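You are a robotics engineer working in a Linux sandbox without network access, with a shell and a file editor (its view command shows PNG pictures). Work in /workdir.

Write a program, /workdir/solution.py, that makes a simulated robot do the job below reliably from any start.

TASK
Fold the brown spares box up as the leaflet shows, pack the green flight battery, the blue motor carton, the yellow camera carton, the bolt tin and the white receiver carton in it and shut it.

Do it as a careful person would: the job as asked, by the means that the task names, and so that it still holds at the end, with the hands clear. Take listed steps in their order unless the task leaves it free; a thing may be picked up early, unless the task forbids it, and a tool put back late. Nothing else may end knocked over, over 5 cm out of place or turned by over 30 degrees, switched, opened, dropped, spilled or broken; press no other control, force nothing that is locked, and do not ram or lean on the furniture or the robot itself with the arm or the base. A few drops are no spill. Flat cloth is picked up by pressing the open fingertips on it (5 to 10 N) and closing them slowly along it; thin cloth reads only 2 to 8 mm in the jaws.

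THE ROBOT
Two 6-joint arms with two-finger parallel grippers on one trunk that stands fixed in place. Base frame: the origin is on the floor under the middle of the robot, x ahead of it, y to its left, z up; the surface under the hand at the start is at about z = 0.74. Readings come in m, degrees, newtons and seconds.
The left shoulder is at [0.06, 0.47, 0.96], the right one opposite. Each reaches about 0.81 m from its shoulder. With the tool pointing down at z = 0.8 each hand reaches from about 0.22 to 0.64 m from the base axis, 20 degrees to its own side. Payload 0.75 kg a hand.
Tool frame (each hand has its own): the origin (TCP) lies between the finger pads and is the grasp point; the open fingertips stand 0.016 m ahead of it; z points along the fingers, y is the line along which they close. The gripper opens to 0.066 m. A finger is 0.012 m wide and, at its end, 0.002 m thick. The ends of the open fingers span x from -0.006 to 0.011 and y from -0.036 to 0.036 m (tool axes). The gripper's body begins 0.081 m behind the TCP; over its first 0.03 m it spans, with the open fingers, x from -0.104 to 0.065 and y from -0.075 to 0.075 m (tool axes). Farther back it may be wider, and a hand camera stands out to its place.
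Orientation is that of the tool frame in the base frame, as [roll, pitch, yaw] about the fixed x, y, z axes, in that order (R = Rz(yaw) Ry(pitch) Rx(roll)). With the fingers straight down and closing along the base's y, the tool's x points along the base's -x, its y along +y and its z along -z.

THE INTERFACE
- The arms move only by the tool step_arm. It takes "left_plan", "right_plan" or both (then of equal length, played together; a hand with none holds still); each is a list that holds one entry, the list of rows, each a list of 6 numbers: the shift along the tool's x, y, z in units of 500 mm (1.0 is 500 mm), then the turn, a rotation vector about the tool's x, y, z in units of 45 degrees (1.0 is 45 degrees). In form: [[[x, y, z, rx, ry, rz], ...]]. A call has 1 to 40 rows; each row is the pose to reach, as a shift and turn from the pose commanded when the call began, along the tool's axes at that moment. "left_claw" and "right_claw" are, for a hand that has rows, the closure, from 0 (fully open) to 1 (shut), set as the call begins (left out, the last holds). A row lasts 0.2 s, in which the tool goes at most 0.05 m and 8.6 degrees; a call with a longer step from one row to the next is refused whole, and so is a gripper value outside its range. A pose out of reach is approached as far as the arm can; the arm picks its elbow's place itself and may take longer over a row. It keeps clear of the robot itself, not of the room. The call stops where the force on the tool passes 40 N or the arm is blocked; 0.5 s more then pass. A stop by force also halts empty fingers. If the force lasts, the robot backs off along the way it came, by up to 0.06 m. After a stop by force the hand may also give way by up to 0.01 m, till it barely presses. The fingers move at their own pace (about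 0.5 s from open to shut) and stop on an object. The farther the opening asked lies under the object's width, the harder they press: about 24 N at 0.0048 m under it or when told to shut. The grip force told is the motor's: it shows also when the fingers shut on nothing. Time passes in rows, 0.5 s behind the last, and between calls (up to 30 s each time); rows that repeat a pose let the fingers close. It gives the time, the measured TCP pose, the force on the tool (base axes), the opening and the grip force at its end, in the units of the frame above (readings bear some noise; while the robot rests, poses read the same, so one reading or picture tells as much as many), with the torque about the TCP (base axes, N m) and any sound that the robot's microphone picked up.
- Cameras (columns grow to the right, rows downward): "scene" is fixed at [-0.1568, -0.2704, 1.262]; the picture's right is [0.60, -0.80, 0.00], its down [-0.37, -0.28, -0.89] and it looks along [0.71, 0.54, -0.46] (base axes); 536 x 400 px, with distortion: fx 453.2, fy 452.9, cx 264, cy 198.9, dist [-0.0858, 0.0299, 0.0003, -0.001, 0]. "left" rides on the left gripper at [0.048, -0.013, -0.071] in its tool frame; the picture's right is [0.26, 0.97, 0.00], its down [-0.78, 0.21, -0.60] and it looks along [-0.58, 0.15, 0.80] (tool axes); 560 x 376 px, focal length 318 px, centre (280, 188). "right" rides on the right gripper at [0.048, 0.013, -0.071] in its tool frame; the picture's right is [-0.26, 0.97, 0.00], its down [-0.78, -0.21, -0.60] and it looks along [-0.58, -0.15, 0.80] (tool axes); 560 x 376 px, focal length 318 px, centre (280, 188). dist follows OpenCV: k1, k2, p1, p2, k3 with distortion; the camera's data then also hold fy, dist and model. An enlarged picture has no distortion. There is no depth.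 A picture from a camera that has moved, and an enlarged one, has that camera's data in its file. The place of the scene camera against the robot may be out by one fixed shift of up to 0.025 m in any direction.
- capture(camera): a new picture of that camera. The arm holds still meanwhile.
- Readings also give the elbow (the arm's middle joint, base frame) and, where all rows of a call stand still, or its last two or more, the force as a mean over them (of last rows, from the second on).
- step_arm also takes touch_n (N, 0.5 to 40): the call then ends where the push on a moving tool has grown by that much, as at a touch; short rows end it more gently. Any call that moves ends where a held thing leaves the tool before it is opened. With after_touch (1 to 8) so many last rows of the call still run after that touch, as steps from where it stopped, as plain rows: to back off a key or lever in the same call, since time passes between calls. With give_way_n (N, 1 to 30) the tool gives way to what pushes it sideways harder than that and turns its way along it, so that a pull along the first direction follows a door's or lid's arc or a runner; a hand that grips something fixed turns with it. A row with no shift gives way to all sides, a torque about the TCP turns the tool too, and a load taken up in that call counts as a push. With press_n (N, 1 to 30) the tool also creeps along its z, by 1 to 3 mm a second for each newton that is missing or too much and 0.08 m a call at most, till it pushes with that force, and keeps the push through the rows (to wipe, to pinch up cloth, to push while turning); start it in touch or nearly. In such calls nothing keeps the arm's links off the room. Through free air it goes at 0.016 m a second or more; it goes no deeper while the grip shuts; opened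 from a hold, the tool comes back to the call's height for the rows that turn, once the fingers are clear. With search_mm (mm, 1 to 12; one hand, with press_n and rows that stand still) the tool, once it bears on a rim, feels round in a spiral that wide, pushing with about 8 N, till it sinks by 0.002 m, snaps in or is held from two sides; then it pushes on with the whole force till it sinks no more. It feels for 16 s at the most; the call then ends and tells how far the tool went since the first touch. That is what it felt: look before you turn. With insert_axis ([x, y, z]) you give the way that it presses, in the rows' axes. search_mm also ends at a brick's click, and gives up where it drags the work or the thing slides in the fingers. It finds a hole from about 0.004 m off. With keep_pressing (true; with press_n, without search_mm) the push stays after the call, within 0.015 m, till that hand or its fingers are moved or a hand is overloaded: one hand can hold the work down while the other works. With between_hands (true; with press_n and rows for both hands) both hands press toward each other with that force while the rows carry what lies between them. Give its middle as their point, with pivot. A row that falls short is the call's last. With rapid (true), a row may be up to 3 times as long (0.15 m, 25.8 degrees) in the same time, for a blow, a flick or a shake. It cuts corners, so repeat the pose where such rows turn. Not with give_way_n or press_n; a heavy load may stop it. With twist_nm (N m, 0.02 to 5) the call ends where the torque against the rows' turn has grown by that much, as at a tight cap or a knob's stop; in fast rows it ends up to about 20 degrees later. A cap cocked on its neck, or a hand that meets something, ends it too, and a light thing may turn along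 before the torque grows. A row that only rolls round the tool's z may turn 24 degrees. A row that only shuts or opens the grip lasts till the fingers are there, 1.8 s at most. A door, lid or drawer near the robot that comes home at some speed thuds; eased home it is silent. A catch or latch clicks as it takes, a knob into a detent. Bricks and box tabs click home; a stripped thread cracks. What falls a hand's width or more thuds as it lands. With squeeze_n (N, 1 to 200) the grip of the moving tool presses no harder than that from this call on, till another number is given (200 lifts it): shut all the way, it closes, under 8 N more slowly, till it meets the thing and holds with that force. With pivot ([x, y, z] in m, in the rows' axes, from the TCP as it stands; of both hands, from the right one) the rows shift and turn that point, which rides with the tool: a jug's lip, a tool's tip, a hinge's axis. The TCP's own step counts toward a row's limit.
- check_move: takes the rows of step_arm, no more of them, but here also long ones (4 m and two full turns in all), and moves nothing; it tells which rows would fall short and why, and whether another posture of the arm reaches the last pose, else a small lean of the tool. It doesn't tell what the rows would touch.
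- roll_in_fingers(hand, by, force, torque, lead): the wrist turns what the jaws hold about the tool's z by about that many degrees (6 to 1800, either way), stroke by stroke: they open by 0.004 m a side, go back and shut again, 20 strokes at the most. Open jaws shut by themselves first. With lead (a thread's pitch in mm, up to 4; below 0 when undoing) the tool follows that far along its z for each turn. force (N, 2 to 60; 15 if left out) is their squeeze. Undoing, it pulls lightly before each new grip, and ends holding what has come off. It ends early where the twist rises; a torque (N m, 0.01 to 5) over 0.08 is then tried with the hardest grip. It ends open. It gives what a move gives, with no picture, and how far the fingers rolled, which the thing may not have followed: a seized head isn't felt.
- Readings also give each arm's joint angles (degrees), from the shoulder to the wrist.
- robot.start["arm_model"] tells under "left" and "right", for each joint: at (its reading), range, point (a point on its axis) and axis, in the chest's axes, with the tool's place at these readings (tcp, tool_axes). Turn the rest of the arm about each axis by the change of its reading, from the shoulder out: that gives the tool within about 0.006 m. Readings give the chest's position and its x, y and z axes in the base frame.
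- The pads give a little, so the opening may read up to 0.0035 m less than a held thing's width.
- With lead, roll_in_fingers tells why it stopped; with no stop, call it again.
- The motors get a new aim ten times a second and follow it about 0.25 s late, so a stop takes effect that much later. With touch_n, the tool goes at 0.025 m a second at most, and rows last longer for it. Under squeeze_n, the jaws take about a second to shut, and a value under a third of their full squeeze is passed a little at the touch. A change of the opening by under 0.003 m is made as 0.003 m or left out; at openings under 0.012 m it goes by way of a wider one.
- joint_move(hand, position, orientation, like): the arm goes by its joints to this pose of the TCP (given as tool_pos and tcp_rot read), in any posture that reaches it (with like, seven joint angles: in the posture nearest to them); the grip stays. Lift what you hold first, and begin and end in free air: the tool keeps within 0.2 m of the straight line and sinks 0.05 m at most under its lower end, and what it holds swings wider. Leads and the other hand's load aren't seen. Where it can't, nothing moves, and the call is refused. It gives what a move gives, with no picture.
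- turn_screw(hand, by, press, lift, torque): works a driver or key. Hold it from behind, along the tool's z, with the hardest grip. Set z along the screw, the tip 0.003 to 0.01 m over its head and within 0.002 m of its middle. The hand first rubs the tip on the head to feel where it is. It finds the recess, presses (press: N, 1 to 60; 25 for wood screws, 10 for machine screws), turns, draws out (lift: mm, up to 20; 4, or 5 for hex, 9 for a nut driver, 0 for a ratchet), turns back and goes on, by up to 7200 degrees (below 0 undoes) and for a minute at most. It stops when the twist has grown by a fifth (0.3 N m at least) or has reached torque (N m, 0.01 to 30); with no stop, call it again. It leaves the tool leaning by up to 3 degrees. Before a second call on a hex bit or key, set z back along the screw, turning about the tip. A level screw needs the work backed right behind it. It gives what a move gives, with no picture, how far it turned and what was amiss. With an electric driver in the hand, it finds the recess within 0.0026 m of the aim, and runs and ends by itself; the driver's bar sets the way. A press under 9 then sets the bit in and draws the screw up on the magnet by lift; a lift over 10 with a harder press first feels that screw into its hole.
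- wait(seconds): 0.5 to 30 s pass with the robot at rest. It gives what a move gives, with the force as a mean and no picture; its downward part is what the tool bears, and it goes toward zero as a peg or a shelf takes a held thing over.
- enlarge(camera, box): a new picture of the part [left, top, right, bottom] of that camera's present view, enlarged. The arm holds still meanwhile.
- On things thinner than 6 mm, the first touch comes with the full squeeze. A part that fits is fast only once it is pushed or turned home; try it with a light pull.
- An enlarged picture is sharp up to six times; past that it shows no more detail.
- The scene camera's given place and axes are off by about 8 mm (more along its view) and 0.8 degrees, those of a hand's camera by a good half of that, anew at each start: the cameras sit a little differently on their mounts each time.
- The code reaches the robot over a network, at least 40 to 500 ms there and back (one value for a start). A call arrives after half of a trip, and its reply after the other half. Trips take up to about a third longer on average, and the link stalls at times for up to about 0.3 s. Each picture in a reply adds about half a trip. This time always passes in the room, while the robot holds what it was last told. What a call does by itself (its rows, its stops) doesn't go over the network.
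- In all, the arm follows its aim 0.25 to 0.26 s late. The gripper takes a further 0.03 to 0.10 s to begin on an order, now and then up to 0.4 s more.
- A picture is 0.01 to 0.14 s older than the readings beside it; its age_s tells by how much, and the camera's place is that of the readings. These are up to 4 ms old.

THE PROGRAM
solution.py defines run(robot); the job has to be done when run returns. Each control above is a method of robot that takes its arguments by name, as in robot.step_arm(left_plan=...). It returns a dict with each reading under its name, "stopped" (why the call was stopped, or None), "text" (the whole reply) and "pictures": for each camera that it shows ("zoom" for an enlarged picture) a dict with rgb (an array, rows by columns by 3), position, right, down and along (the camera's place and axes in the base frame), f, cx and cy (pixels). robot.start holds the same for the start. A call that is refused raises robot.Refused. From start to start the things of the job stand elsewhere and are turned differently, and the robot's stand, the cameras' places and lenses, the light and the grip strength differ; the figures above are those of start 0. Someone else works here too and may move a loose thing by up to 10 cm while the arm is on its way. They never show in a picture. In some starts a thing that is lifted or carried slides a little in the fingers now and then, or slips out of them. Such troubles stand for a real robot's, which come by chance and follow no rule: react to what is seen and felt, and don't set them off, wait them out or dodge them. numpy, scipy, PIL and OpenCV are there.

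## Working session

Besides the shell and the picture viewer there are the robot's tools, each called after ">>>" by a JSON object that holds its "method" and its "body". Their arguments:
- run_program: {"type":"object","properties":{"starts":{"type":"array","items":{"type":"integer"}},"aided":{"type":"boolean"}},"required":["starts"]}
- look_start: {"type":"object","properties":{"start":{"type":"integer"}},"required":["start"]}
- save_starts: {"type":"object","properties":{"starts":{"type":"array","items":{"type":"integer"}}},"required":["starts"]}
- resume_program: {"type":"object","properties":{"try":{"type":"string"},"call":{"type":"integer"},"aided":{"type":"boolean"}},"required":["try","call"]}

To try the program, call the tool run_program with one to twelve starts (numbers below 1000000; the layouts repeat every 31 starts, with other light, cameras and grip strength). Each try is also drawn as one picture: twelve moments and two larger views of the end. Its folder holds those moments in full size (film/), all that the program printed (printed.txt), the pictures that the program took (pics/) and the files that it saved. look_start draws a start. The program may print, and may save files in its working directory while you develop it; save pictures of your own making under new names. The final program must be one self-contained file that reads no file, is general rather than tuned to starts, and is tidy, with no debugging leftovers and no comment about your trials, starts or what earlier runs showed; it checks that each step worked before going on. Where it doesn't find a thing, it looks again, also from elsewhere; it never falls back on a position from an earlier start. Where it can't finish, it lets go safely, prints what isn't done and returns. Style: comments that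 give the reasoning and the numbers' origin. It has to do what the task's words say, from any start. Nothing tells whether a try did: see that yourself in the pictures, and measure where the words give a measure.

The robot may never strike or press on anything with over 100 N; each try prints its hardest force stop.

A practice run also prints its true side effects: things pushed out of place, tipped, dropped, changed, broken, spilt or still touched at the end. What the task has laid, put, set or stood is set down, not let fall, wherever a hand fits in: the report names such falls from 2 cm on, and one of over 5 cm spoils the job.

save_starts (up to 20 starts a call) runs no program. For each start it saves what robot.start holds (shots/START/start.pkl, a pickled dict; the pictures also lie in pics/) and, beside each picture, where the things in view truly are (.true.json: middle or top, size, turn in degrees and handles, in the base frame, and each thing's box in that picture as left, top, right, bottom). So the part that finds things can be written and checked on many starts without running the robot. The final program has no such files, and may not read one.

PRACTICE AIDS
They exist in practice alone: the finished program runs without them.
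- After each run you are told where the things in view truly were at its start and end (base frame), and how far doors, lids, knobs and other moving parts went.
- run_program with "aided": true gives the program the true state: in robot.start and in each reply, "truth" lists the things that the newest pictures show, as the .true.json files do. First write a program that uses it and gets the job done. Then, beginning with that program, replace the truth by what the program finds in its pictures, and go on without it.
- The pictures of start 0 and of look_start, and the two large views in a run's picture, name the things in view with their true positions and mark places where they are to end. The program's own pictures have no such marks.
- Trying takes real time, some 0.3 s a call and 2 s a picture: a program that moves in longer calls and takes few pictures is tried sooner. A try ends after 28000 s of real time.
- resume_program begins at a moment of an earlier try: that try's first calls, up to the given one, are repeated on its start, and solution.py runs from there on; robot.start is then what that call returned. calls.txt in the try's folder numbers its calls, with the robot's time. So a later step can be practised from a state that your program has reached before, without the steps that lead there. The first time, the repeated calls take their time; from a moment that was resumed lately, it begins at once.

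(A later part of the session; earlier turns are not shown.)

```bash
cd /workdir; W=170 ./lg 047 6 | tail -25; echo; W=170 ./lg 078 24 | head -40; echo; cat exp/e45.py; cat src/box.py
```

```text
[162 287s] held 20 -1 0 w=2.3 F=[0. 1. 6.] tip=[ 104.4 -126.3 31.7]: RFE=-4 RS=84 box 461,375,2 166.0
[163 293s] most w=2.3 F=[12. -0. -6.] tip=[ 79.6 -52.6 36.3]: RFE=149 RS=85 box 462,375,3 166.0 t1
[164 296s] back w=2.3 F=[-10. -0. 1.] tip=[ 60.9 -93.1 35.8]: RFE=82 RS=86 box 462,376,2 166.0
[167 299s] right front ear []: RFE=78 RS=83 box 462,376,2 166.0
[172 310s] held 15 -1 0 w=2.3 F=[4. 0. 6.] tip=[-101.8 -128.6 30.7]: LFE=-3 LS=83 box 462,376,2 166.0
[173 316s] most w=2.3 F=[-15. 1. 2.] tip=[-76.8 -53.2 34. ]: LFE=150 LS=85 box 463,375,2 166.0
[174 319s] back w=2.3 F=[-15. -1. 2.] tip=[-57.9 -94.1 35.3]: LFE=82 LS=85 RFE=78 box 463,376,2 166.0
[177 321s] left front ear []: LFE=78 LS=84 box 463,376,2 166.0
CHECKPOINT e 178
== inner wall 1 0 20
[196 346s] inner wall [0.4, 0.9, 4.9, 25.7, 47.6, 13.4, 13.1, 13.1]: IW=9 LFE=78 RFE=78 WT=4 box 462,374,2 166.0
[206 360s] inner wall [13.1, 13.1, 39.0, 65.9, 48.9, 25.7, 25.7]: IW=20 LFE=78 RFE=77 WT=6 box 461,371,2 166.0
[216 374s] inner wall [25.7, 25.8, 53.4, 80.7, 69.5, 34.3, 34.3]: IW=27 LFE=78 RFE=77 WT=7 box 460,368,2 166.0
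[226 388s] inner wall [34.3, 36.0, 63.6, 91.4, 86.5, 27.3, 32.9]: IW=27 LFE=78 RFE=77 WT=6 box 459,365,2 166.0
[237 404s] inner wall [32.9, 37.8, 60.7, 91.9, 82.6, 24.9, 34.6, 34.6]: IW=29 LFE=78 RFE=77 WT=6 box 458,362,2 166.0

resume 075_start24/ck_e.pkl 0.5
 248 493s fit 0.96 e 1,0,-0.5 @403,243,180
 269 526s fit 1.00 e 1,-1,-0.5 @405,244,180 WT 14/4?
 283 550s fit 1.00 e 0,-1,-0.6 @405,244,180 WT 15/4?
 297 573s fit 0.99 e 0,-1,-0.6 @405,244,180 WT 23/11?
 311 597s fit 0.97 e 0,0,-0.6 @405,243,180 WT 25/11?
 325 621s fit 0.99 e -0,-0,-0.6 @405,244,180 WT 26/11?
 339 646s fit 0.97 e -0,-0,-0.7 @406,244,180 WT 32/14?
 353 669s fit 0.98 e -0,-0,-0.7 @406,244,180 WT 36/17?
 373 701s fit 0.93 e 0,-0,-0.7 @406,244,180 WT 64/20?
CK i 373 701s
 383 724s fit 0.90 e 1,-0,-0.6 @404,244,180 FW 29/38? WT 72/20?
CK u 383 724s
False FW=86 IW=102 LFE=89 LS=88 L=2 LF=14 RFE=89 RS=88 WT=35
 429 797s fit 0.97 e 1,-10,-1.1 @424,272,176 FW 60/52?
CK f 429 797s

from dev import *
@guarded
def run(robot):
    bench=resume(robot,'075_*/ck_e.pkl')
    crease(bench,'wall top'); checkpoint('i',bench)
    pin(bench); raise_front(bench); bench.track((0,-70,0),{'front wall':(0,100),'wall top':(30,110)}); checkpoint('u',bench)
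    ok=roll_over(bench); say(ok,angles()); bench.track((0,-70,0),{'front wall':(30,100)});  checkpoint('f',bench)
    if not ok: return
    for n in ('left back ear','right back ear'): fold_ear(bench,n)
    unpin(bench); checkpoint('b',bench)
    for n in ('right lid wing','left lid wing','lid flap'):
        slide(bench,'front wall',.42,[(-60,-140),(60,-140),(-155,245),(155,245),(0,385)],n); crease(bench,n)
    checkpoint('w',bench)
from see import *
# ---------------------------------------------------------------- the box

def mirrored(half):
    return list(half) + [(-x, y) for x, y in half[::-1]]


def panel_table():
    """name: (parent, a point of the crease, the way the flat panel leaves it, outline), in mm on
    the flat blank, from a rectified picture of it. The origin is the middle of the floor, on the
    table; y runs toward the lid."""
    table = {
        "floor": (None, (0, 0), (0, 1), mirrored([(96.5, -91.5), (96.5, 91.5)])),
        "front wall": ("floor", (0, -91.5), (0, -1), mirrored([(98.3, -142.6), (98.3, -91.5)])),
        "wall top": ("front wall", (0, -142.6), (0, -1), mirrored([(94.3, -148.9), (94.3, -142.6)])),
        "inner wall": ("wall top", (0, -148.9), (0, -1),
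                       mirrored([(36, -200), (38, -203), (69, -203), (71, -200), (90.8, -200), (94, -148.9)])),
        "back wall": ("floor", (0, 91.5), (0, 1), mirrored([(96.5, 91.5), (96.5, 142.5)])),
        "lid": ("back wall", (0, 142.5), (0, 1), mirrored([(92.7, 142.5), (92.7, 315.5)])),
        "lid flap": ("lid", (0, 315.5), (0, 1), mirrored([(87, 315.5), (76, 359.6)])),
    }
    ear = [(100.3, 88), (146, 88), (146, 128), (136.5, 148), (100.3, 148)]
    wing = [(92, 149.6), (101, 151.3), (109.5, 157), (118, 167.5), (127, 182), (135, 197.5), (135, 293), (92, 309.6)]
    for name, s in (("right", 1), ("left", -1)):
        def placed(outline, t=1):
            return [(s * x, t * y) for x, y in outline][::s * t]
        table[name + " side"] = ("floor", (s * 96.5, 0), (s, 0), placed([(96.5, -89.2), (148, -89.2), (148, 89.2), (96.5, 89.2)]))
        table[name + " front ear"] = (name + " side", (s * 123, -88), (0, -1), placed(ear, -1))
        table[name + " back ear"] = (name + " side", (s * 123, 88), (0, 1), placed(ear))
        table[name + " lid wing"] = ("lid", (s * 92, 245), (s, 0), placed(wing))
    return table


class Panel:
    def __init__(self, parent, point, outward, outline):
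        self.parent, self.outline = parent, np.array(outline) * MM
        x = np.r_[outward, 0.0]
        # The crease's frame: x leaves it along the flat panel, z is up. Card bends at its middle.
        self.crease = pose(np.c_[x, np.cross(Z, x), Z], np.r_[np.array(point) * MM, CARD / 2])
        self.uncrease = inv(self.crease)
        self.rim, self.along = rim_points(self.outline)
        skin = np.vstack([np.pad(self.outline, ((0, 0), (0, 1))), self.rim[::4]])
        self.skin = np.vstack([skin, skin + Z * CARD])

    def folded(self, angle):
        return self.crease @ pose(spin(1, -np.radians(angle))) @ self.uncrease


PANELS = {name: Panel(*row) for name, row in panel_table().items()}


class Box:
    """Where the box is and how far each crease is bent."""

    def __init__(self, place, angles=None):
        self.place = place
        self.angle = dict.fromkeys(PANELS, 0.0) | (angles or {})
        self.frames = {"floor": place}

    def bent(self, angles):
        return Box(self.place, self.angle | angles)

    def frame(self, name):
        """Takes points of the flat blank to where they are on this panel."""
        if name not in self.frames:
            self.frames[name] = self.frame(PANELS[name].parent) @ PANELS[name].folded(self.angle[name])
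        return self.frames[name]

    def crease(self, name):
        return self.frame(PANELS[name].parent) @ PANELS[name].crease

    def slabs(self):
        """For each panel, points all round it."""
        return [apply(self.frame(name), panel.skin) for name, panel in PANELS.items()]
```

```bash
cd /workdir; ./dt 048 6 | head -60; cat exp/dev.py
```

```text
188 333s down -2.8: a=0.9 in=[-3.2 -1.7] out=[61.8 -4.6] w=65.1 g=0.1 F=[4. 28.] mv=0 78 78
189 335s -3/60: a=1.0 in=[-3.6 -1.6] out=[52.1 -4.3] w=55.8 g=10.5 F=[9. 20.] mv=1 78 78
190 336s 1/56: a=5.4 in=[-3.7 -1.1] out=[52.1 0.1] w=55.8 g=9.7 F=[10. 18.] mv=0 78 78
191 339s 20/55: a=25.8 in=[-4. -0.4] out=[47.3 18.3] w=54.6 g=9.2 F=[6. 18.] mv=0 78 78
192 341s 42/51: a=47.7 in=[-2.8 0.8] out=[35.7 35.6] w=51.9 g=7.3 F=[6. 24.] mv=0 78 78
193 342s 42/65: a=11.5 in=[-2.3 0.6] out=[44.7 43.5] w=63.6 g=0.0 F=[0. 5.] mv=0 78 78
194 343s left: a=11.5 in=[-16.3 16.6] out=[31.8 59.9] w=64.7 g=0.1 F=[2. -7.] mv=-3 78 78
198 348s down 0.0: a=11.5 in=[-7.4 -1.2] out=[57.3 -1.4] w=64.7 g=0.0 F=[-1. 21.] mv=-0 78 78
199 349s 0/62: a=11.8 in=[-7.4 -1.4] out=[51.5 -1.5] w=58.9 g=5.9 F=[6. 28.] mv=-0 78 78
200 351s 24/61: a=38.9 in=[-8.3 0.1] out=[44.3 23.] w=57.3 g=1.8 F=[5. 17.] mv=-0 78 78
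202 355s 48/58: a=65.5 in=[-9.4 0.3] out=[27.6 41.] w=55.0 g=2.8 F=[2. 22.] mv=0 78 78
203 356s 48/66: a=24.4 in=[-9.2 0.5] out=[33.8 47.9] w=64.0 g=0.0 F=[-3. 9.] mv=0 78 78
204 357s left: a=24.4 in=[-9.3 11.7] out=[35.1 60.4] w=65.9 g=0.1 F=[1. -8.] mv=-16 78 78
209 364s down 0.0: a=24.3 in=[-12.5 -1.3] out=[53.4 -1.5] w=65.9 g=0.1 F=[4. 25.] mv=1 78 78
210 365s 0/62: a=24.8 in=[-12.5 -1.4] out=[48. -1.6] w=60.5 g=5.7 F=[7. 26.] mv=1 78 78
211 367s 24/60: a=55.7 in=[-13.2 -0.3] out=[37.9 22.1] w=55.8 g=0.6 F=[4. 24.] mv=1 96 78
213 370s 48/55: a=84.1 in=[-14. -0.] out=[20.2 37.4] w=50.7 g=0.1 F=[1. 27.] mv=1 120 78
214 372s 48/63: a=38.3 in=[-14. 0.4] out=[26.6 45.6] w=60.8 g=0.0 F=[-5. 9.] mv=1 120 78
215 373s left: a=38.3 in=[-14.4 11.7] out=[27.9 58.] w=62.8 g=0.9 F=[1. -8.] mv=-16 119 78
220 380s down 0.0: a=38.0 in=[-17.2 -1.] out=[48.3 -1.1] w=65.5 g=0.1 F=[1. 24.] mv=-0 78 77
221 381s 0/62: a=38.6 in=[-17.1 -1.1] out=[41.8 -1.3] w=58.9 g=4.7 F=[5. 27.] mv=-0 78 77
222 383s 24/56: a=68.9 in=[-18.1 0.1] out=[29.8 21.1] w=52.3 g=0.1 F=[4. 24.] mv=-0 78 77
223 385s 48/45: a=105.0 in=[-19.4 0.6] out=[7.1 29.7] w=39.4 g=0.0 F=[3. 24.] mv=-0 78 77
224 387s 46/27: a=120.8 in=[-18.9 0.4] out=[-1.8 18.5] w=25.0 g=0.1 F=[-3. 21.] mv=-0 78 77
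225 388s 44/14: a=132.3 in=[-19.1 0.3] out=[-9.4 9.9] w=13.7 g=0.1 F=[-4. 19.] mv=1 78 77
226 390s 44/27: a=117.3 in=[-19.2 1.2] out=[-0.7 19.1] w=25.7 g=0.0 F=[-4. 9.] mv=1 78 77
227 391s 35/39: a=94.9 in=[-18.7 0.9] out=[13. 23.6] w=39.0 g=0.3 F=[-3. 9.] mv=1 78 77
228 392s 19/55: a=61.8 in=[-17.9 0.2] out=[33.5 18.8] w=54.6 g=0.1 F=[-1. 10.] mv=1 78 77
229 394s 8/66: a=52.5 in=[-17.6 -0.5] out=[47.3 8.9] w=65.5 g=0.0 F=[-2. 20.] mv=1 78 77
230 395s left: a=52.5 in=[-20.7 23.2] out=[44.6 32.4] w=65.9 g=0.0 F=[1. -6.] mv=0 78 77
234 400s down 0.0: a=52.5 in=[-27.3 -0.9] out=[38.6 -1.1] w=65.9 g=0.0 F=[1. 29.] mv=0 78 77
235 401s 0/62: a=53.1 in=[-27.4 -1.2] out=[28.4 -1.5] w=55.8 g=0.1 F=[5. 30.] mv=0 78 77
236 403s 24/46: a=92.8 in=[-28.4 0.3] out=[8.7 16.7] w=40.6 g=0.2 F=[3. 26.] mv=0 78 77
237 406s 48/31: a=127.0 in=[-29.5 0.5] out=[-12.4 19.6] w=25.7 g=0.1 F=[3. 26.] mv=0 78 77
238 408s 44/21: a=133.3 in=[-29.3 0.7] out=[-15.4 14.4] w=19.5 g=0.0 F=[-6. 18.] mv=1 78 78
239 409s 42/32: a=116.1 in=[-29.3 1.1] out=[-6. 21.9] w=31.2 g=0.0 F=[-4. 12.] mv=1 78 78
240 410s 29/45: a=93.5 in=[-28.5 0.5] out=[9.7 22.6] w=44.1 g=0.1 F=[-3. 12.] mv=1 78 78
241 411s 11/63: a=77.1 in=[-27.7 0.3] out=[33.4 12.8] w=62.4 g=0.0 F=[-2. 9.] mv=-0 78 78
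242 412s left: a=77.1 in=[-31.5 22.2] out=[30. 34.8] w=62.8 g=0.0 F=[0. -8.] mv=-0 78 78
from fold import *
import os, pickle, sys, time, traceback
np.set_printoptions(precision=1,suppress=True,linewidth=200)
LOG=open('log.txt','w'); DET=open('detail.txt','w')
_print=print
def say(*a): _print(*a,file=LOG,flush=True); det(*a)
def det(*a): _print(*a,file=DET,flush=True)
KNOWN={}; CUR={}
class Spy:
    def __init__(s,robot,n=0): s.r=robot; s.n=n; s.start=robot.start; s.Refused=robot.Refused; s.t=0; s.note(robot.start); CUR['spy']=s
    def note(s,r):
        s.last=r; s.t=r.get('time',s.t)
        if r.get('truth'): s.truth={t['name'].replace('brown spares box','').strip():t for t in r['truth']}; KNOWN.update(s.truth)
    def __getattr__(s,name):
        def f(**k):
            s.n+=1; r=getattr(s.r,name)(**k); s.note(r)
            if r.get('stopped'): (det if 'left the tool' in r['stopped'] else say)('   STOP',s.n,r['stopped'][:90])
            for l in r['text'].split('\n'):
                if any(w in l for w in ('sound','click','thud','heard','short','slid')): say('   TXT',s.n,l[:160])
            if name=='step_arm' and 'bench' in CUR and 'corr' in CUR and CUR['bench'].box is not None: step_note(s,r,k)
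            return r
        return f
def angles(T=None): return ' '.join(f"{short(n)}={t['now']:.0f}" for n,t in sorted((T or CUR['spy'].truth).items()) if 'now' in t and abs(t['now'])>1.5)
def step_note(s,r,k):
    b=CUR['bench']; side='left' if 'left_plan' in k else 'right'; a=getattr(b.rig,side); a.read(r); B=CUR['corr']@true_place(); t=KNOWN['']
    T=inv(B)@a.now
    if T[2,3]<.12: det(f"    {s.n} {s.t:.0f}s {side[0]} {sys._getframe(4).f_code.co_name}<{sys._getframe(5).f_code.co_name} tips {apply(T,finger(1,a.width))*1000} {apply(T,finger(-1,a.width))*1000} w={a.width*1000:.1f} g={r[side+'_grip_force']:.0f} F={(B[:3,:3].T@a.force).round()} | {angles()} @{t['centre'][0]*1000:.0f},{t['centre'][1]*1000:.0f},{t['centre'][2]*1000-740:.0f},{t['yaw']:.0f}")
def checkpoint(name,bench):
    spy=bench.rig.robot; bench.rig.robot=None
    import __main__
    for c in (Bench,Rig,Arm,Chain,Ground,Box,Block): c.__module__='__main__'; setattr(__main__,c.__name__,c)
    pickle.dump(dict(n=spy.n,bench=bench,known=KNOWN,corr=CUR.get('corr')),open(f'ck_{name}.pkl','wb')); bench.rig.robot=spy; say(f'CK {name} {spy.n} {spy.t:.0f}s')
def restore(robot,path):
    import __main__
    for c in (Bench,Rig,Arm,Chain,Ground,Box,Block): setattr(__main__,c.__name__,c)
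    d=pickle.load(open(path,'rb')); KNOWN.update(d['known']); CUR['corr']=d['corr']; CUR['bench']=b=d['bench']; b.box=Box(b.box.place,b.box.angle); b.rig.robot=Spy(robot,d['n']); b.rig.robot.truth=KNOWN; return b
def true_place(): b=KNOWN['']; return on_table(*b['centre'][:2],np.radians(b['yaw']),0.74)
def snap(rig,name,P,w=70):
    c=CUR.get('scene') or rig.look(); CUR['scene']=c; u=pixels(c,apply(inv(camera_pose(c)),P)); H,W=400,536
    x=int(np.clip(u[0]-w,0,W-2*w)); y=int(np.clip(u[1]-w*.75,0,H-1.5*w))
    z=rig.call('enlarge',camera='scene',box=[x,y,x+2*w,y+int(1.5*w)])['pictures']['zoom']
    cv2.imwrite(f's_{rig.robot.n:03d}_{name}.png',z['rgb'][:,:,::-1])
def short(n): return ''.join(w[0] for w in n.split()).upper()
def save_map(bench,name='map.png'):
    g=bench.ground; im=np.zeros(g.SHAPE+(3,),np.uint8); im[...,1]=np.clip(g.to_things*2500,0,200)*(g.to_things>0)+50*(g.to_things>0); im[...,2]=200*(g.to_tall<0); im[...,0]=255*g.board
    for s in bench.box.slabs():
        c=np.int32((s[:,1::-1]-g.LOW[::-1])/g.CELL); cv2.polylines(im,[cv2.convexHull(c)],True,(255,255,255))
    cv2.imwrite(name,im[::-1,::-1])
def wrap(owner,name,after):
    f=owner[name] if isinstance(owner,dict) else getattr(owner,name)
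    def g(*a,**k):
        r=f(*a,**k); after(r,*a,**k); return r
    owner.__setitem__(name,g) if isinstance(owner,dict) else setattr(owner,name,g)
def _refit(r,box,shots,loose):
    share,b=r; s=CUR['spy']; D=inv(CUR['corr']@true_place())@b.place
    f=f'rf_{s.n:04d}.pkl'
    if not os.path.exists(f): pickle.dump(dict(shots=[dict(cam={k:shot[k] for k in ('f','cx','cy')},png=cv2.imencode('.png',shot['rgb'][:,:,::-1])[1].tobytes(),pose=shot['pose'],open=np.packbits(shot['open'])) for shot in shots],place=box.place,angle=box.angle,loose=loose,true=CUR['corr']@true_place(),ang={n:t['now'] for n,t in KNOWN.items() if 'now' in t}),open(f,'wb'))
    CUR.setdefault('shares',[]).append(share)
def _track(r,bench,point=None,loose=None,*a,**k):
    b=bench.box; s=CUR['spy']; D=inv(CUR['corr']@true_place())@b.place; share=CUR.pop('shares'); loose=loose or {}
    say(f"  {s.n} {s.t:.0f}s fit {max(share[-6:]):.2f}{'*%d'%len(share) if len(share)>1 else ''} e {D[0,3]*1000:.0f},{D[1,3]*1000:.0f},{np.degrees(heading_of(D)):.1f} @{b.place[0,3]*1000:.0f},{b.place[1,3]*1000:.0f},{np.degrees(heading_of(b.place))%360:.0f}",*[f"{short(n)} {b.angle[n]:.0f}/{KNOWN.get(n,{}).get('now',-99):.0f}"+('' if n in s.truth else '?') for n in loose])
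def _spot(r,shot,name,*a):
    share,b=r; t=KNOWN.get(name); s=CUR['spy']; e=''
    if b is not None and t and 'corr' in CUR: e=f"e {(b.place[:3,3]-apply(CUR['corr'],[*t['centre'][:2],t['foot_top_z'][0]]))*1000} {(np.degrees(heading_of(b.place))-t['yaw']+45)%90-45:.0f} @{np.multiply(t['centre'],1000).round()}"
    (say if sys._getframe(2).f_code.co_name!='seek' else det)(f"  {s.n} {s.t:.0f}s spot {name.split()[0]} {share:.2f} {e}")
def _calibrate(r,*a): CUR['corr']=r[0]@inv(true_place()); say('cal',list(r[1].values()),round(r[2],2),(r[0]-true_place())[:3,3]*1000)
def hook():
    G=globals(); wrap(G,'refit',_refit); wrap(G,'spot',_spot); wrap(Bench,'track',_track); wrap(G,'calibrate',_calibrate)
    wrap(Bench,'best',lambda r,b,arm,o,what,*a: (say if r[1]<3 else det)('  best',what,round(r[1]),*((r[0].flip,r[0].lean,r[0].along) if isinstance(r[0],Stance) else ())))
    G['print']=lambda *a,**k: _print(*a,**k) if k else say('  PRINT',*[str(x)[:110] for x in a])
    wrap(Bench,'withdraw',lambda r,b,arm: say('  WITHDRAW',arm.side,repr(sys.exc_info()[1])))
def begin(robot):
    hook(); CUR['bench']=b=Bench(Rig(Spy(robot))); return b
def guarded(f):
    def run(robot):
        try: f(robot)
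        except Exception: say('FAILED',traceback.format_exc()[-700:])
    return run
def resume(robot,*paths):
    """the checkpoint among these whose arms stand where the robot's do"""
    import __main__,glob
    for c in (Bench,Rig,Arm,Chain,Ground,Box,Block): setattr(__main__,c.__name__,c)
    def far(p):
        d=pickle.load(open(p,'rb')); return sum(np.linalg.norm(a.reading[:3,3]-robot.start[a.side+'_tool_pos']) for a in d['bench'].rig.arms)
    p=min((f for q in paths for f in glob.glob('/workdir/runs/'+q)),key=far); say('resume',p[14:],round(far(p)*1000,1)); b=restore(robot,p); hook(); return b
```

```bash
cd /workdir; W=200 ./dt 078 24 | sed -n '1,50p'; echo ------; W=200 ./dt 047 6 | tail -42 | head -14; diff runs/047_start6/solution.py runs/048_start6/solution.py | head -80
```

```text
resume 075_start24/ck_e.pkl 0.5
 248 493s fit 0.96 e 1,0,-0.5 @403,243,180
 best work at the wall top 10 1 0 0
 249 498s l swing<travel [1.2 -204.7 40.7] [1.4 -138.8 40.8] w=65.9 g=0 F=[-1. -1. 3.] | LFE=80 RFE=80 @406,239,2,-180
 250 500s l __init__ [1.6 -204.3 8.7] [2.6 -138.4 8.6] w=65.9 g=0 F=[0. 0. 5.] | LFE=80 RFE=80 @406,239,2,-180
 251 502s l bear<__init__ [-0.3 -178.4 2.2] [-0. -112.7 6.6] w=65.9 g=0 F=[6. -2. 4.] | LFE=80 RFE=80 @406,239,2,-180
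 252 503s l bear<__init__ [-1.2 -178.4 1.1] [-0.6 -112.7 5.5] w=65.9 g=0 F=[-3. -1. 12.] | LFE=80 RFE=80 @406,239,2,-180
 253 504s l go [0.5 -178. 7.9] [0.8 -112.1 8.] w=65.9 g=0 F=[1. 1. -8.] | LFE=80 RFE=80 @406,239,2,-180
 254 505s l go [1.2 -205. 7.9] [2. -139.1 7.9] w=65.9 g=0 F=[-9. 2. -6.] | LFE=80 RFE=80 @406,239,2,-180
 255 506s l bear<__init__ [0.5 -205. 3.8] [1.3 -139.1 1.5] w=65.9 g=0 F=[10. -3. 9.] | LFE=80 RFE=80 @406,239,2,-180
 256 507s l bear<__init__ [0.4 -204.8 3.5] [1.3 -139.3 1.2] w=65.5 g=0 F=[7. -2. 17.] | LFE=80 RFE=80 @406,239,1,-180
 257 508s l bear<__init__ [0.8 -204. -1.7] [1.6 -138.2 1.3] w=65.9 g=0 F=[-1. 1. 7.] | LFE=80 RFE=80 @406,239,2,-180
 258 509s l bear<__init__ [0.7 -204.3 -2.1] [1.4 -138.4 0.9] w=65.9 g=0 F=[-4. 3. 25.] | LFE=80 RFE=80 @406,239,1,-180
 259 510s l to<peel [0.8 -201.1 -2.2] [1.2 -138.6 0.7] w=62.5 g=9 F=[3. -4. 26.] | LFE=80 RFE=80 @406,239,2,-180
 260 512s l to<peel [0.6 -198.1 2.4] [1. -138.5 1.] w=59.6 g=9 F=[6. -5. 20.] | IW=2 LFE=80 RFE=80 WT=3 @406,239,1,-180
 261 513s l to<peel [0.1 -192.9 21.4] [0.6 -137.9 1.6] w=58.5 g=10 F=[9. -7. 24.] | IW=13 LFE=80 RFE=80 WT=13 @406,239,1,-180
 262 516s l to<peel [-0.4 -178.9 39.5] [-0.2 -138.2 2.8] w=54.8 g=7 F=[9. -9. 26.] | IW=35 LFE=80 RFE=80 WT=17 @406,239,1,-180
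 263 517s l to<leave [-0.6 -180.3 41.] [-0.1 -138.4 3.] w=56.6 g=0 F=[-2. 4. 4.] | IW=12 LFE=80 RFE=80 WT=4 @406,239,2,-180
 264 518s l to<leave [-0.8 -186. 46.4] [-0.2 -138.5 2.9] w=64.4 g=0 F=[-4. 6. 5.] | IW=12 LFE=80 RFE=80 WT=4 @406,239,2,-180
 265 519s l leave [-1.7 -169.3 104.6] [-1.1 -120.4 60.4] w=65.9 g=0 F=[1. -1. -7.] | IW=12 LFE=80 RFE=80 WT=4 @406,239,2,-180
 269 526s fit 1.00 e 1,-1,-0.5 @405,244,180 WT 14/4?
 best work at the wall top 10 1 0 0
 270 529s l swing<travel [-0.1 -204.3 51.8] [0.6 -138.4 51.7] w=65.9 g=0 F=[-2. 0. 4.] | IW=12 LFE=80 RFE=80 WT=4 @407,239,2,-180
 271 530s l __init__ [0.3 -204. 20.6] [0.5 -138.1 20.7] w=65.9 g=0 F=[1. -0. 4.] | IW=12 LFE=80 RFE=80 WT=4 @407,239,2,-180
 272 532s l bear<__init__ [1.5 -204.2 0.8] [2.4 -138.3 1.1] w=65.9 g=0 F=[4. 0. 12.] | IW=12 LFE=80 RFE=80 WT=4 @407,239,2,-180
 273 533s l bear<__init__ [1.3 -204. 0.6] [2.1 -138.5 0.6] w=65.5 g=0 F=[2. -1. 25.] | IW=12 LFE=80 RFE=80 WT=4 @407,239,1,-180
 274 534s l to<bend [1.5 -196.1 0.9] [2.1 -138.4 0.9] w=57.7 g=2 F=[5. -5. 28.] | IW=12 LFE=80 RFE=80 WT=4 @407,239,1,-180
 275 537s l to<bend [0.6 -191.9 23.1] [1.3 -138.2 2.] w=57.7 g=0 F=[10. -6. 25.] | IW=24 LFE=80 RFE=80 WT=12 @407,239,1,-180
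 276 539s l to<bend [0.2 -177. 41.1] [0.9 -137.1 2.6] w=55.5 g=0 F=[10. -7. 26.] | IW=12 LFE=80 RFE=80 WT=4 @407,239,1,-180
 277 540s l to<leave [0.1 -177.5 41.5] [0.9 -137.2 2.3] w=56.2 g=0 F=[4. 2. 18.] | IW=12 LFE=80 RFE=80 WT=4 @407,239,2,-180
 278 542s l to<leave [0.1 -183.6 48.3] [0.9 -136.8 3.1] w=65.1 g=0 F=[-4. 9. 6.] | IW=12 LFE=80 RFE=80 WT=4 @407,239,2,-180
 279 543s l leave [1.7 -169.1 103.2] [2.5 -121.8 57.3] w=65.9 g=0 F=[1. -1. -6.] | IW=12 LFE=80 RFE=80 WT=4 @407,239,2,-180
 283 550s fit 1.00 e 0,-1,-0.6 @405,244,180 WT 15/4?
 best work at the wall top 10 1 0 0
 284 553s l swing<travel [-0.2 -202.1 54.3] [0.6 -136.2 54.2] w=65.9 g=0 F=[-2. 1. 4.] | IW=12 LFE=80 RFE=80 WT=4 @407,239,2,-180
 285 554s l __init__ [0.6 -203.8 20.8] [1.2 -137.9 21.] w=65.9 g=0 F=[-2. -0. 4.] | IW=12 LFE=80 RFE=80 WT=4 @407,239,2,-180
 286 556s l bear<__init__ [1.3 -203.7 0.9] [2.4 -137.8 1.1] w=65.9 g=0 F=[2. -0. 10.] | IW=12 LFE=80 RFE=80 WT=4 @407,239,2,-180
 287 557s l bear<__init__ [1.1 -204. 0.4] [2.2 -138.1 0.6] w=65.9 g=0 F=[7. -1. 26.] | IW=12 LFE=80 RFE=80 WT=4 @407,239,1,-180
 288 558s l to<bend [1.1 -195.8 0.6] [2. -138.1 0.7] w=57.7 g=1 F=[7. -5. 28.] | IW=12 LFE=80 RFE=80 WT=4 @407,239,1,-180
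 289 560s l to<bend [0.4 -189.7 22.1] [1.3 -137.7 1.6] w=55.9 g=0 F=[11. -7. 26.] | IW=28 LFE=80 RFE=80 WT=14 @407,239,1,-180
 290 562s l to<bend [0.3 -175.5 40.1] [0.9 -136.6 2.6] w=54.0 g=0 F=[8. -8. 23.] | IW=35 LFE=80 RFE=80 WT=32 @407,239,1,-180
 291 563s l to<leave [0. -176.8 41.7] [0.8 -136.7 2.7] w=55.9 g=0 F=[9. -2. 18.] | IW=32 LFE=80 RFE=80 WT=28 @407,239,1,-180
 292 565s l to<leave [-0. -183. 47.9] [1. -136.8 2.5] w=64.8 g=0 F=[-5. 8. 6.] | IW=14 LFE=80 RFE=80 WT=11 @407,239,2,-180
 293 566s l leave [-1. -168.6 103.6] [-0.4 -121.2 57.9] w=65.9 g=0 F=[-4. 2. -7.] | IW=14 LFE=80 RFE=80 WT=11 @407,239,2,-180
 297 573s fit 0.99 e 0,-1,-0.6 @405,244,180 WT 23/11?
 best work at the wall top 10 1 0 0
 298 576s l swing<travel [2. -201.2 59.9] [2.6 -135.3 59.8] w=65.9 g=0 F=[-3. 1. 4.] | IW=14 LFE=80 RFE=80 WT=11 @407,239,2,-180
 299 577s l __init__ [0. -201.6 28.6] [0.8 -135.7 28.7] w=65.9 g=0 F=[-0. -0. 5.] | IW=14 LFE=80 RFE=80 WT=11 @407,239,2,-180
 300 579s l bear<__init__ [0.8 -200.9 1.] [1.7 -135. 1.3] w=65.9 g=0 F=[1. -0. 7.] | IW=14 LFE=80 RFE=80 WT=11 @407,239,2,-180
 301 580s l bear<__init__ [0.9 -201. 0.9] [1.6 -135.1 0.9] w=65.9 g=0 F=[5. -1. 21.] | IW=14 LFE=80 RFE=80 WT=11 @407,239,1,-180
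------
188 334s down -2.8: a=0.4 in=[-3.4 -1.8] out=[61.7 -4.8] w=65.1 g=0.0 F=[2. 26.] mv=0 78 78
189 335s -3/60: a=0.9 in=[-3.7 -1.4] out=[52. -4.1] w=55.8 g=10.5 F=[9. 20.] mv=1 78 78
190 337s 1/56: a=4.9 in=[-3.8 -1.4] out=[52. -0.5] w=55.8 g=9.7 F=[11. 18.] mv=1 78 78
191 339s 20/55: a=25.7 in=[-4.3 -0.5] out=[47.4 18.3] w=55.0 g=9.4 F=[7. 19.] mv=1 78 78
192 342s 42/52: a=47.6 in=[-1.7 0.8] out=[35.6 34.5] w=50.3 g=7.6 F=[7. 23.] mv=-0 78 78
193 343s 38/50: a=13.4 in=[-2.3 0.3] out=[36.1 30.4] w=48.8 g=0.0 F=[-0. 7.] mv=0 78 78
194 345s 8/63: a=13.1 in=[-1.3 -1.3] out=[61.2 8.2] w=63.2 g=0.1 F=[-5. 16.] mv=-0 78 78
195 346s left: a=13.1 in=[-1.8 12.9] out=[62.2 13.] w=64.0 g=0.0 F=[-4. -2.] mv=-0 78 78
199 350s down 0.0: a=13.1 in=[-8.1 -1.3] out=[55.5 -1.2] w=63.6 g=0.1 F=[1. 24.] mv=0 78 78
200 351s 0/62: a=13.1 in=[-8. -1.7] out=[51.2 -1.8] w=59.3 g=6.1 F=[5. 28.] mv=0 78 78
201 353s 22/61: a=39.0 in=[-8.9 -0.2] out=[44.4 20.9] w=57.3 g=2.8 F=[5. 16.] mv=0 78 78
202 355s 44/58: a=65.9 in=[-9.8 0.4] out=[29. 37.6] w=53.8 g=0.1 F=[2. 25.] mv=-0 78 78
203 357s 40/54: a=48.9 in=[-4. 0.9] out=[36.2 34.7] w=52.6 g=0.0 F=[-0. 8.] mv=-3 78 77
204 358s 8/66: a=25.7 in=[-2.7 -1.] out=[61.7 8.6] w=65.1 g=0.0 F=[-3. 16.] mv=-3 78 77
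788,795c788,796
<     def leave(self, clear):
<         """Open to 'clear' in steps while the hand rolls back: a rolled hand that opens at once rams
<         its lower fingertip into the table. The blank stays pinned until the panel has sprung back."""
<         clear = min(clear, 62)
<         self.to(self.roll - 4, self.width, press=10)
<         while self.width < clear or self.roll > 20:
<             width = min(self.width + min(9 / max(np.sin(np.radians(self.roll)), 0.1), 20), 66)
<             self.to(min(0.9 * self.roll, max(clear - width, 0) + 8), width, squeeze=200, pace=8, press=9)
---
>     def leave(self, steep):
>         """Open in steps: a rolled hand that opens at once rams its lower fingertip into the table.
>         The blank stays pinned until the panel has sprung back. A steep panel needs the hand rolled
>         back to get free; a low one would be dragged down by that."""
>         for _ in range(5):
>             width = min(self.width + min(9 / max(np.sin(np.radians(self.roll)), 0.1), 22), 66)
>             self.to(min(self.roll, 74 - width) if steep else self.roll, width, squeeze=200, pace=8, press=10)
>             if width > 62:
>                 break
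797c798
<         self.rig.move(self.arm, self.st.at(self.st.INNER, self.x, 14, 0, 66), step=0.015, rest=0)
---
>         self.rig.move(self.arm, self.arm.goal @ pose(p=-Z * 0.025), step=0.015, rest=0)
822c823
<     hand.leave(back + length)
---
>     hand.leave(False)
837c838
<         for roll in (22, 44):
---
>         for roll in (24, 48):
839,841c840,842
<         steeper = np.degrees(np.arcsin(min((0.7 * back + height - 3) / length, 1)))
<         if steeper < 46:
<             ways, most = [], 44 + steeper
---
>         steeper = np.degrees(np.arcsin(min((0.74 * back + height - 3) / length, 1)))
>         if steeper < 42:
>             ways, most = [], 48 + steeper
851c852
<     hand.leave(back + max(polar(length, sprung(most) - 8)[0], 0) + 3)
---
>     hand.leave(most > 120)
1046,1053c1047,1048
<     rig,x=restore(robot,'/workdir/runs/046_start6/ck_s.pkl'); CUR['corr']=x['corr']; rig.scene=x['scene']; L,R=rig.arms
<     rig.call('capture',camera='scene')
<     pin(rig,R,apply(box_true(rig).place,[0,.335,.002]))
<     for name in ('right front ear','left front ear'):
<         CUR['name']=name; rig.swing(L,PARK); rig.call('capture',camera='scene')
<         fold_ear(rig,L,box_true(rig),name,150); rig.call('capture',camera='scene'); trail(rig,name)
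<     unpin(rig,R); checkpoint('e',rig,**x)
<     crease_it(rig,'inner wall',54,52,135); checkpoint('i',rig,**x)
---
>     rig,x=restore(robot,'/workdir/runs/047_start6/ck_e.pkl'); CUR['corr']=x['corr']; rig.scene=x['scene']; L,R=rig.arms
>     crease_it(rig,'inner wall',54,55,135); checkpoint('i',rig,**x)
```

```bash
cd /workdir; W=230 ./dt 078 24 | sed -n '51,175p' | grep -v -E "bear|__init__|swing|leave |best" | sed -E 's/\[-?[0-9.]+ (-?[0-9.]+) (-?[0-9.]+)\] \[-?[0-9.]+ (-?[0-9.]+) (-?[0-9.]+)\] w/(\1 \2) (\3 \4) w/; s/ @.*//; s/LFE=80 RFE=80 //' | cut -c1-130
```

```text
 302 581s l to<bend (-192.9 0.7) (-135.2 0.7) w=57.7 g=1 F=[5. -5. 23.] | IW=14 WT=11
 303 583s l to<bend (-186.8 22.7) (-134.5 2.) w=56.2 g=0 F=[10. -6. 22.] | IW=26 WT=23
 304 586s l to<bend (-178.6 38.5) (-142.1 2.2) w=51.4 g=0 F=[8. -12. 22.] | IW=14 WT=11
 311 597s fit 0.97 e 0,0,-0.6
 316 606s l to<bend (-194.7 0.4) (-136.2 0.6) w=58.5 g=0 F=[8. -5. 26.] | IW=14 LFE=80 RFE=79 WT=11
 317 608s l to<bend (-189.1 22.9) (-135.7 1.9) w=57.3 g=0 F=[8. -5. 21.] | IW=23 LFE=80 RFE=79 WT=19
 318 610s l to<bend (-173.3 39.7) (-134.6 2.7) w=53.6 g=0 F=[7. -7. 23.] | IW=39 LFE=80 RFE=79 WT=30
 325 621s fit 0.99 e -0,-0,-0.6
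 330 630s l to<bend (-191.3 0.6) (-133.6 0.6) w=57.7 g=5 F=[6. -6. 23.] | IW=16 LFE=80 RFE=79 WT=11
 331 633s l to<bend (-185.8 22.8) (-133.3 1.7) w=56.6 g=0 F=[13. -7. 28.] | IW=28 LFE=80 RFE=79 WT=22
 332 636s l to<bend (-169.3 38.6) (-131.9 2.7) w=51.8 g=0 F=[8. -6. 24.] | IW=42 LFE=80 RFE=79 WT=35
 339 646s fit 0.97 e -0,-0,-0.7
 344 654s l to<bend (-188.4 0.7) (-130.3 0.9) w=58.1 g=0 F=[7. -6. 24.] | IW=19 LFE=80 RFE=79 WT=14
 345 656s l to<bend (-182.1 22.8) (-129.9 1.9) w=56.2 g=0 F=[10. -7. 25.] | IW=31 LFE=80 RFE=79 WT=26
 346 659s l to<bend (-164.8 37.2) (-128.6 2.7) w=50.0 g=0 F=[7. -8. 21.] | IW=46 LFE=80 RFE=79 WT=40
 353 669s fit 0.98 e -0,-0,-0.7
 358 678s l to<bend (-187.9 0.6) (-129.8 0.8) w=58.1 g=0 F=[-0. -2. 24.] | IW=21 LFE=80 RFE=79 WT=17
 359 680s l to<bend (-179.1 21.5) (-129.2 1.9) w=53.6 g=0 F=[8. -7. 21.] | IW=33 LFE=80 RFE=79 WT=29
 360 682s l to<bend (-161.9 35.) (-128.1 2.9) w=46.6 g=0 F=[7. -7. 24.] | IW=47 LFE=80 RFE=79 WT=44
 361 684s l to<bend (-153.2 25.3) (-129.6 2.3) w=32.9 g=0 F=[6. -1. 23.] | IW=68 LFE=80 RFE=79 WT=41
 362 686s l to<bend (-144.5 15.6) (-130.8 2.2) w=19.2 g=0 F=[8. -5. 23.] | IW=84 LFE=80 RFE=79 WT=40
 363 687s l to<bend (-140.9 12.1) (-130.8 2.3) w=14.1 g=2 F=[3. -3. 23.] | IW=95 LFE=80 RFE=79 WT=39
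 373 701s fit 0.93 e 0,-0,-0.7
CK i 373 701s
 375 706s l raise_front (-181.7 28.3) (-136.1 49.6) w=50.3 g=0 F=[-1. -1. 4.] | IW=47 LFE=80 RFE=79 WT=20
 376 708s l grip<raise_front (-162.4 36.7) (-160.4 37.6) w=2.2 g=25 F=[-1. -5. 4.] | IW=46 LFE=80 RFE=79 WT=22
 377 713s l raise_front (-115.5 78.1) (-113.7 77.4) w=1.9 g=26 F=[-7. 4. -2.] | FW=46 IW=46 WT=22
 378 714s l grip<raise_front (-127.6 82.7) (-99.7 71.8) w=30.0 g=0 F=[-9. 5. -5.] | FW=38 IW=46 WT=20
 383 724s fit 0.90 e 1,-0,-0.6
CK u 383 724s
 385 729s l go (-184.7 37.) (-146.9 66.7) w=48.1 g=0 F=[-2. 1. 4.] | FW=38 IW=46 WT=20
 386 732s l go (-94. 38.9) (-55.7 68.6) w=48.5 g=2 F=[5. -6. 1.] | FW=88 IW=54 LFE=90 LS=78 RFE=91 RS=78 WT=22
 387 734s l go (-93.7 36.3) (-53.4 62.7) w=48.1 g=0 F=[1. -3. -3.] | FW=90 IW=62 LFE=92 LS=78 RFE=93 RS=78 WT=22
 388 735s l go (-92.2 36.2) (-52.5 57.5) w=45.1 g=0 F=[1. -3. -0.] | FW=91 IW=69 LFE=94 LS=79 RFE=95 RS=79 WT=21
 389 736s l go (-93.1 36.1) (-52.4 55.3) w=45.1 g=1 F=[3. -4. 2.] | FW=91 IW=72 LFE=94 LS=79 RFE=95 RS=79 WT=22
 390 738s l go (-94.5 32.6) (-54.7 55.6) w=45.9 g=2 F=[-3. -0. 6.] | FW=88 IW=71 LFE=90 LS=80 RFE=90 RS=80 WT=26
 391 740s l go (-93.1 34.1) (-51.4 51.3) w=45.1 g=0 F=[2. -3. 1.] | FW=91 IW=75 LFE=94 LS=80 RFE=94 RS=80 WT=25
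 392 741s l go (-94.5 31.3) (-54. 52.) w=45.5 g=1 F=[-4. -0. 5.] | FW=87 IW=74 LFE=89 LS=80 RFE=89 RS=80 WT=28
 STOP 393 row 7 (left hand): the held thing left the tool; the commanded pose is now the 
 393 744s l go (-92.5 32.9) (-52.5 44.9) w=41.8 g=1 F=[0. 1. 2.] | FW=91 IW=85 LFE=93 LS=81 RFE=93 RS=81 WT=25
 394 744s r play<move (315.2 2.1) (359.4 1.9) w=65.9 g=0 F=[-8. -7. 17.] | FW=91 IW=84 LFE=93 LS=82 RFE=93 RS=82 WT=26
 395 746s l go (-94. 29.7) (-53.5 41.6) w=42.2 g=2 F=[1. -2. 10.] | FW=91 IW=88 LFE=93 LS=82 RFE=93 RS=82 WT=27
 396 747s l go (-92.4 28.1) (-53.5 35.5) w=39.6 g=2 F=[7. -4. 12.] | FW=91 IW=94 LFE=92 LS=83 RFE=92 RS=83 WT=29
 397 748s l go (-93.9 25.5) (-55.7 35.9) w=39.6 g=2 F=[-11. 2. -3.] | FW=88 IW=94 LFE=89 LS=83 RFE=89 RS=83 WT=32
 STOP 398 row 3 (left hand): the held thing left the tool; the commanded pose is now the 
 398 750s l go (-92.9 25.) (-58. 31.3) w=35.5 g=2 F=[-1. -0. 0.] | FW=90 IW=101 LFE=91 LS=84 RFE=91 RS=84 WT=32
 399 751s r play<move (315.2 2.1) (359.4 1.9) w=65.9 g=0 F=[-6. -6. 19.] | FW=89 IW=101 LFE=90 LS=84 RFE=90 RS=84 WT=32
 400 753s l go (-93.3 21.7) (-57.9 24.5) w=35.5 g=2 F=[7. -3. 8.] | FW=89 IW=104 LFE=90 LS=85 RFE=90 RS=85 WT=35
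 STOP 401 row 4 (left hand): the held thing left the tool; the commanded pose is now the 
 401 755s l go (-93.3 19.1) (-63. 19.3) w=30.3 g=2 F=[3. -1. 0.] | FW=89 IW=110 LFE=90 LS=86 RFE=90 RS=86 WT=38
 402 756s r play<move (315. 2.2) (359.2 1.9) w=65.9 g=0 F=[-10. -10. 14.] | FW=89 IW=110 LFE=90 LS=86 RFE=90 RS=86 WT=38
 403 757s l go (-93.1 14.4) (-62.8 14.4) w=30.3 g=1 F=[3. 0. 5.] | FW=89 IW=114 LFE=90 LS=86 RFE=90 RS=86 WT=38
 STOP 404 row 4 (left hand): the held thing left the tool; the commanded pose is now the 
 404 759s l go (-93.7 4.7) (-66.3 3.2) w=27.4 g=1 F=[2. -1. 0.] | FW=90 IW=117 LFE=90 LS=87 RFE=90 RS=87 WT=39
 405 760s r play<move (315. 2.3) (359.2 1.9) w=65.9 g=0 F=[2. -1. 13.] | FW=90 IW=117 LFE=90 LS=87 RFE=90 RS=87 WT=38
 406 761s l go (-93.5 4.8) (-66.1 3.4) w=27.4 g=2 F=[-11. 4. -6.] | FW=90 IW=117 LFE=90 LS=87 RFE=90 RS=87 WT=38
 407 762s l go (-92.5 2.6) (-79.9 2.6) w=12.6 g=24 F=[-10. 2. -2.] | FW=91 IW=125 LFE=90 LS=87 LF=2 RFE=90 RS=87 WT=49
 408 764s l go (-91.9 2.6) (-83.5 3.5) w=8.5 g=25 F=[-11. 6. -2.] | FW=90 IW=122 LFE=90 LS=88 LF=3 RFE=90 RS=88 WT=58
 409 765s l go (-92.4 4.2) (-84.3 3.7) w=8.1 g=25 F=[9. -2. 3.] | FW=90 IW=119 LFE=90 LS=88 RFE=90 RS=88 WT=60
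 410 767s l go (-93.7 3.8) (-80. 3.8) w=13.7 g=2 F=[-9. 7. -6.] | FW=90 IW=120 LFE=90 LS=88 RFE=90 RS=88 WT=55
 411 768s l go (-92.5 2.9) (-84.4 3.) w=8.1 g=25 F=[-4. 3. -0.] | FW=90 IW=121 LFE=90 LS=88 RFE=90 RS=88 WT=58
 412 770s l go (-91.8 2.2) (-83.4 3.) w=8.5 g=25 F=[-9. 5. -0.] | FW=90 IW=121 LFE=90 LS=88 LF=3 RFE=90 RS=88 WT=59
 413 772s l go (-93. 3.5) (-84.5 3.) w=8.5 g=25 F=[10. -4. 4.] | FW=90 IW=119 LFE=90 LS=88 RFE=90 RS=88 WT=60
 414 773s l go (-92.9 4.2) (-80.7 4.2) w=12.2 g=3 F=[-10. 5. -6.] | FW=90 IW=121 LFE=90 LS=88 RFE=90 RS=88 WT=55
 415 775s l go (-92.6 4.) (-84.1 4.) w=8.5 g=18 F=[-8. 4. 0.] | FW=90 IW=121 LFE=90 LS=88 RFE=90 RS=88 WT=58
 416 776s l go (-92.4 2.7) (-83.6 3.6) w=8.9 g=19 F=[-9. 5. -1.] | FW=90 IW=120 LFE=90 LS=88 LF=3 RFE=90 RS=88 WT=59
 417 778s l go (-92.8 3.2) (-84.3 2.6) w=8.5 g=19 F=[8. -4. 4.] | FW=90 IW=119 LFE=90 LS=88 RFE=90 RS=88 WT=60
 418 780s l go (-92.8 2.1) (-79.9 2.1) w=12.9 g=1 F=[-7. 6. -6.] | FW=90 IW=118 LFE=90 LS=88 RFE=90 RS=88 WT=56
 419 781s l go (-92.7 2.1) (-84.2 2.1) w=8.5 g=18 F=[-8. 4. -2.] | FW=90 IW=121 LFE=90 LS=88 RFE=90 RS=88 WT=59
 420 782s l go (-92. 2.4) (-83.6 3.3) w=8.5 g=20 F=[-7. 5. -2.] | FW=90 IW=120 LFE=90 LS=88 LF=3 RFE=90 RS=88 WT=59
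 421 784s l go (-92.9 3.2) (-84.4 2.7) w=8.5 g=19 F=[9. -5. 3.] | FW=90 IW=119 LFE=90 LS=88 RFE=90 RS=88 WT=60
 422 786s l go (-94. 3.5) (-79.9 3.5) w=14.1 g=1 F=[-9. 6. -7.] | FW=90 IW=119 LFE=90 LS=88 RFE=90 RS=88 WT=55
 423 787s l grip<roll_over (-120.9 3.7) (-55. 4.) w=65.9 g=1 F=[-2. 3. -7.] | FW=85 IW=94 LFE=89 LS=88 RFE=89 RS=88 WT=40
 424 789s l go (-116.9 88.3) (-51. 88.8) w=65.9 g=1 F=[0. 10. -11.] | FW=86 IW=102 LFE=89 LS=88 L=2 LF=14 RFE=89 RS=88 WT=35
False FW=86 IW=102 LFE=89 LS=88 L=2 LF=14 RFE=89 RS=88 WT=35
 429 797s fit 0.97 e 1,-10,-1.1
CK f 429 797s
```

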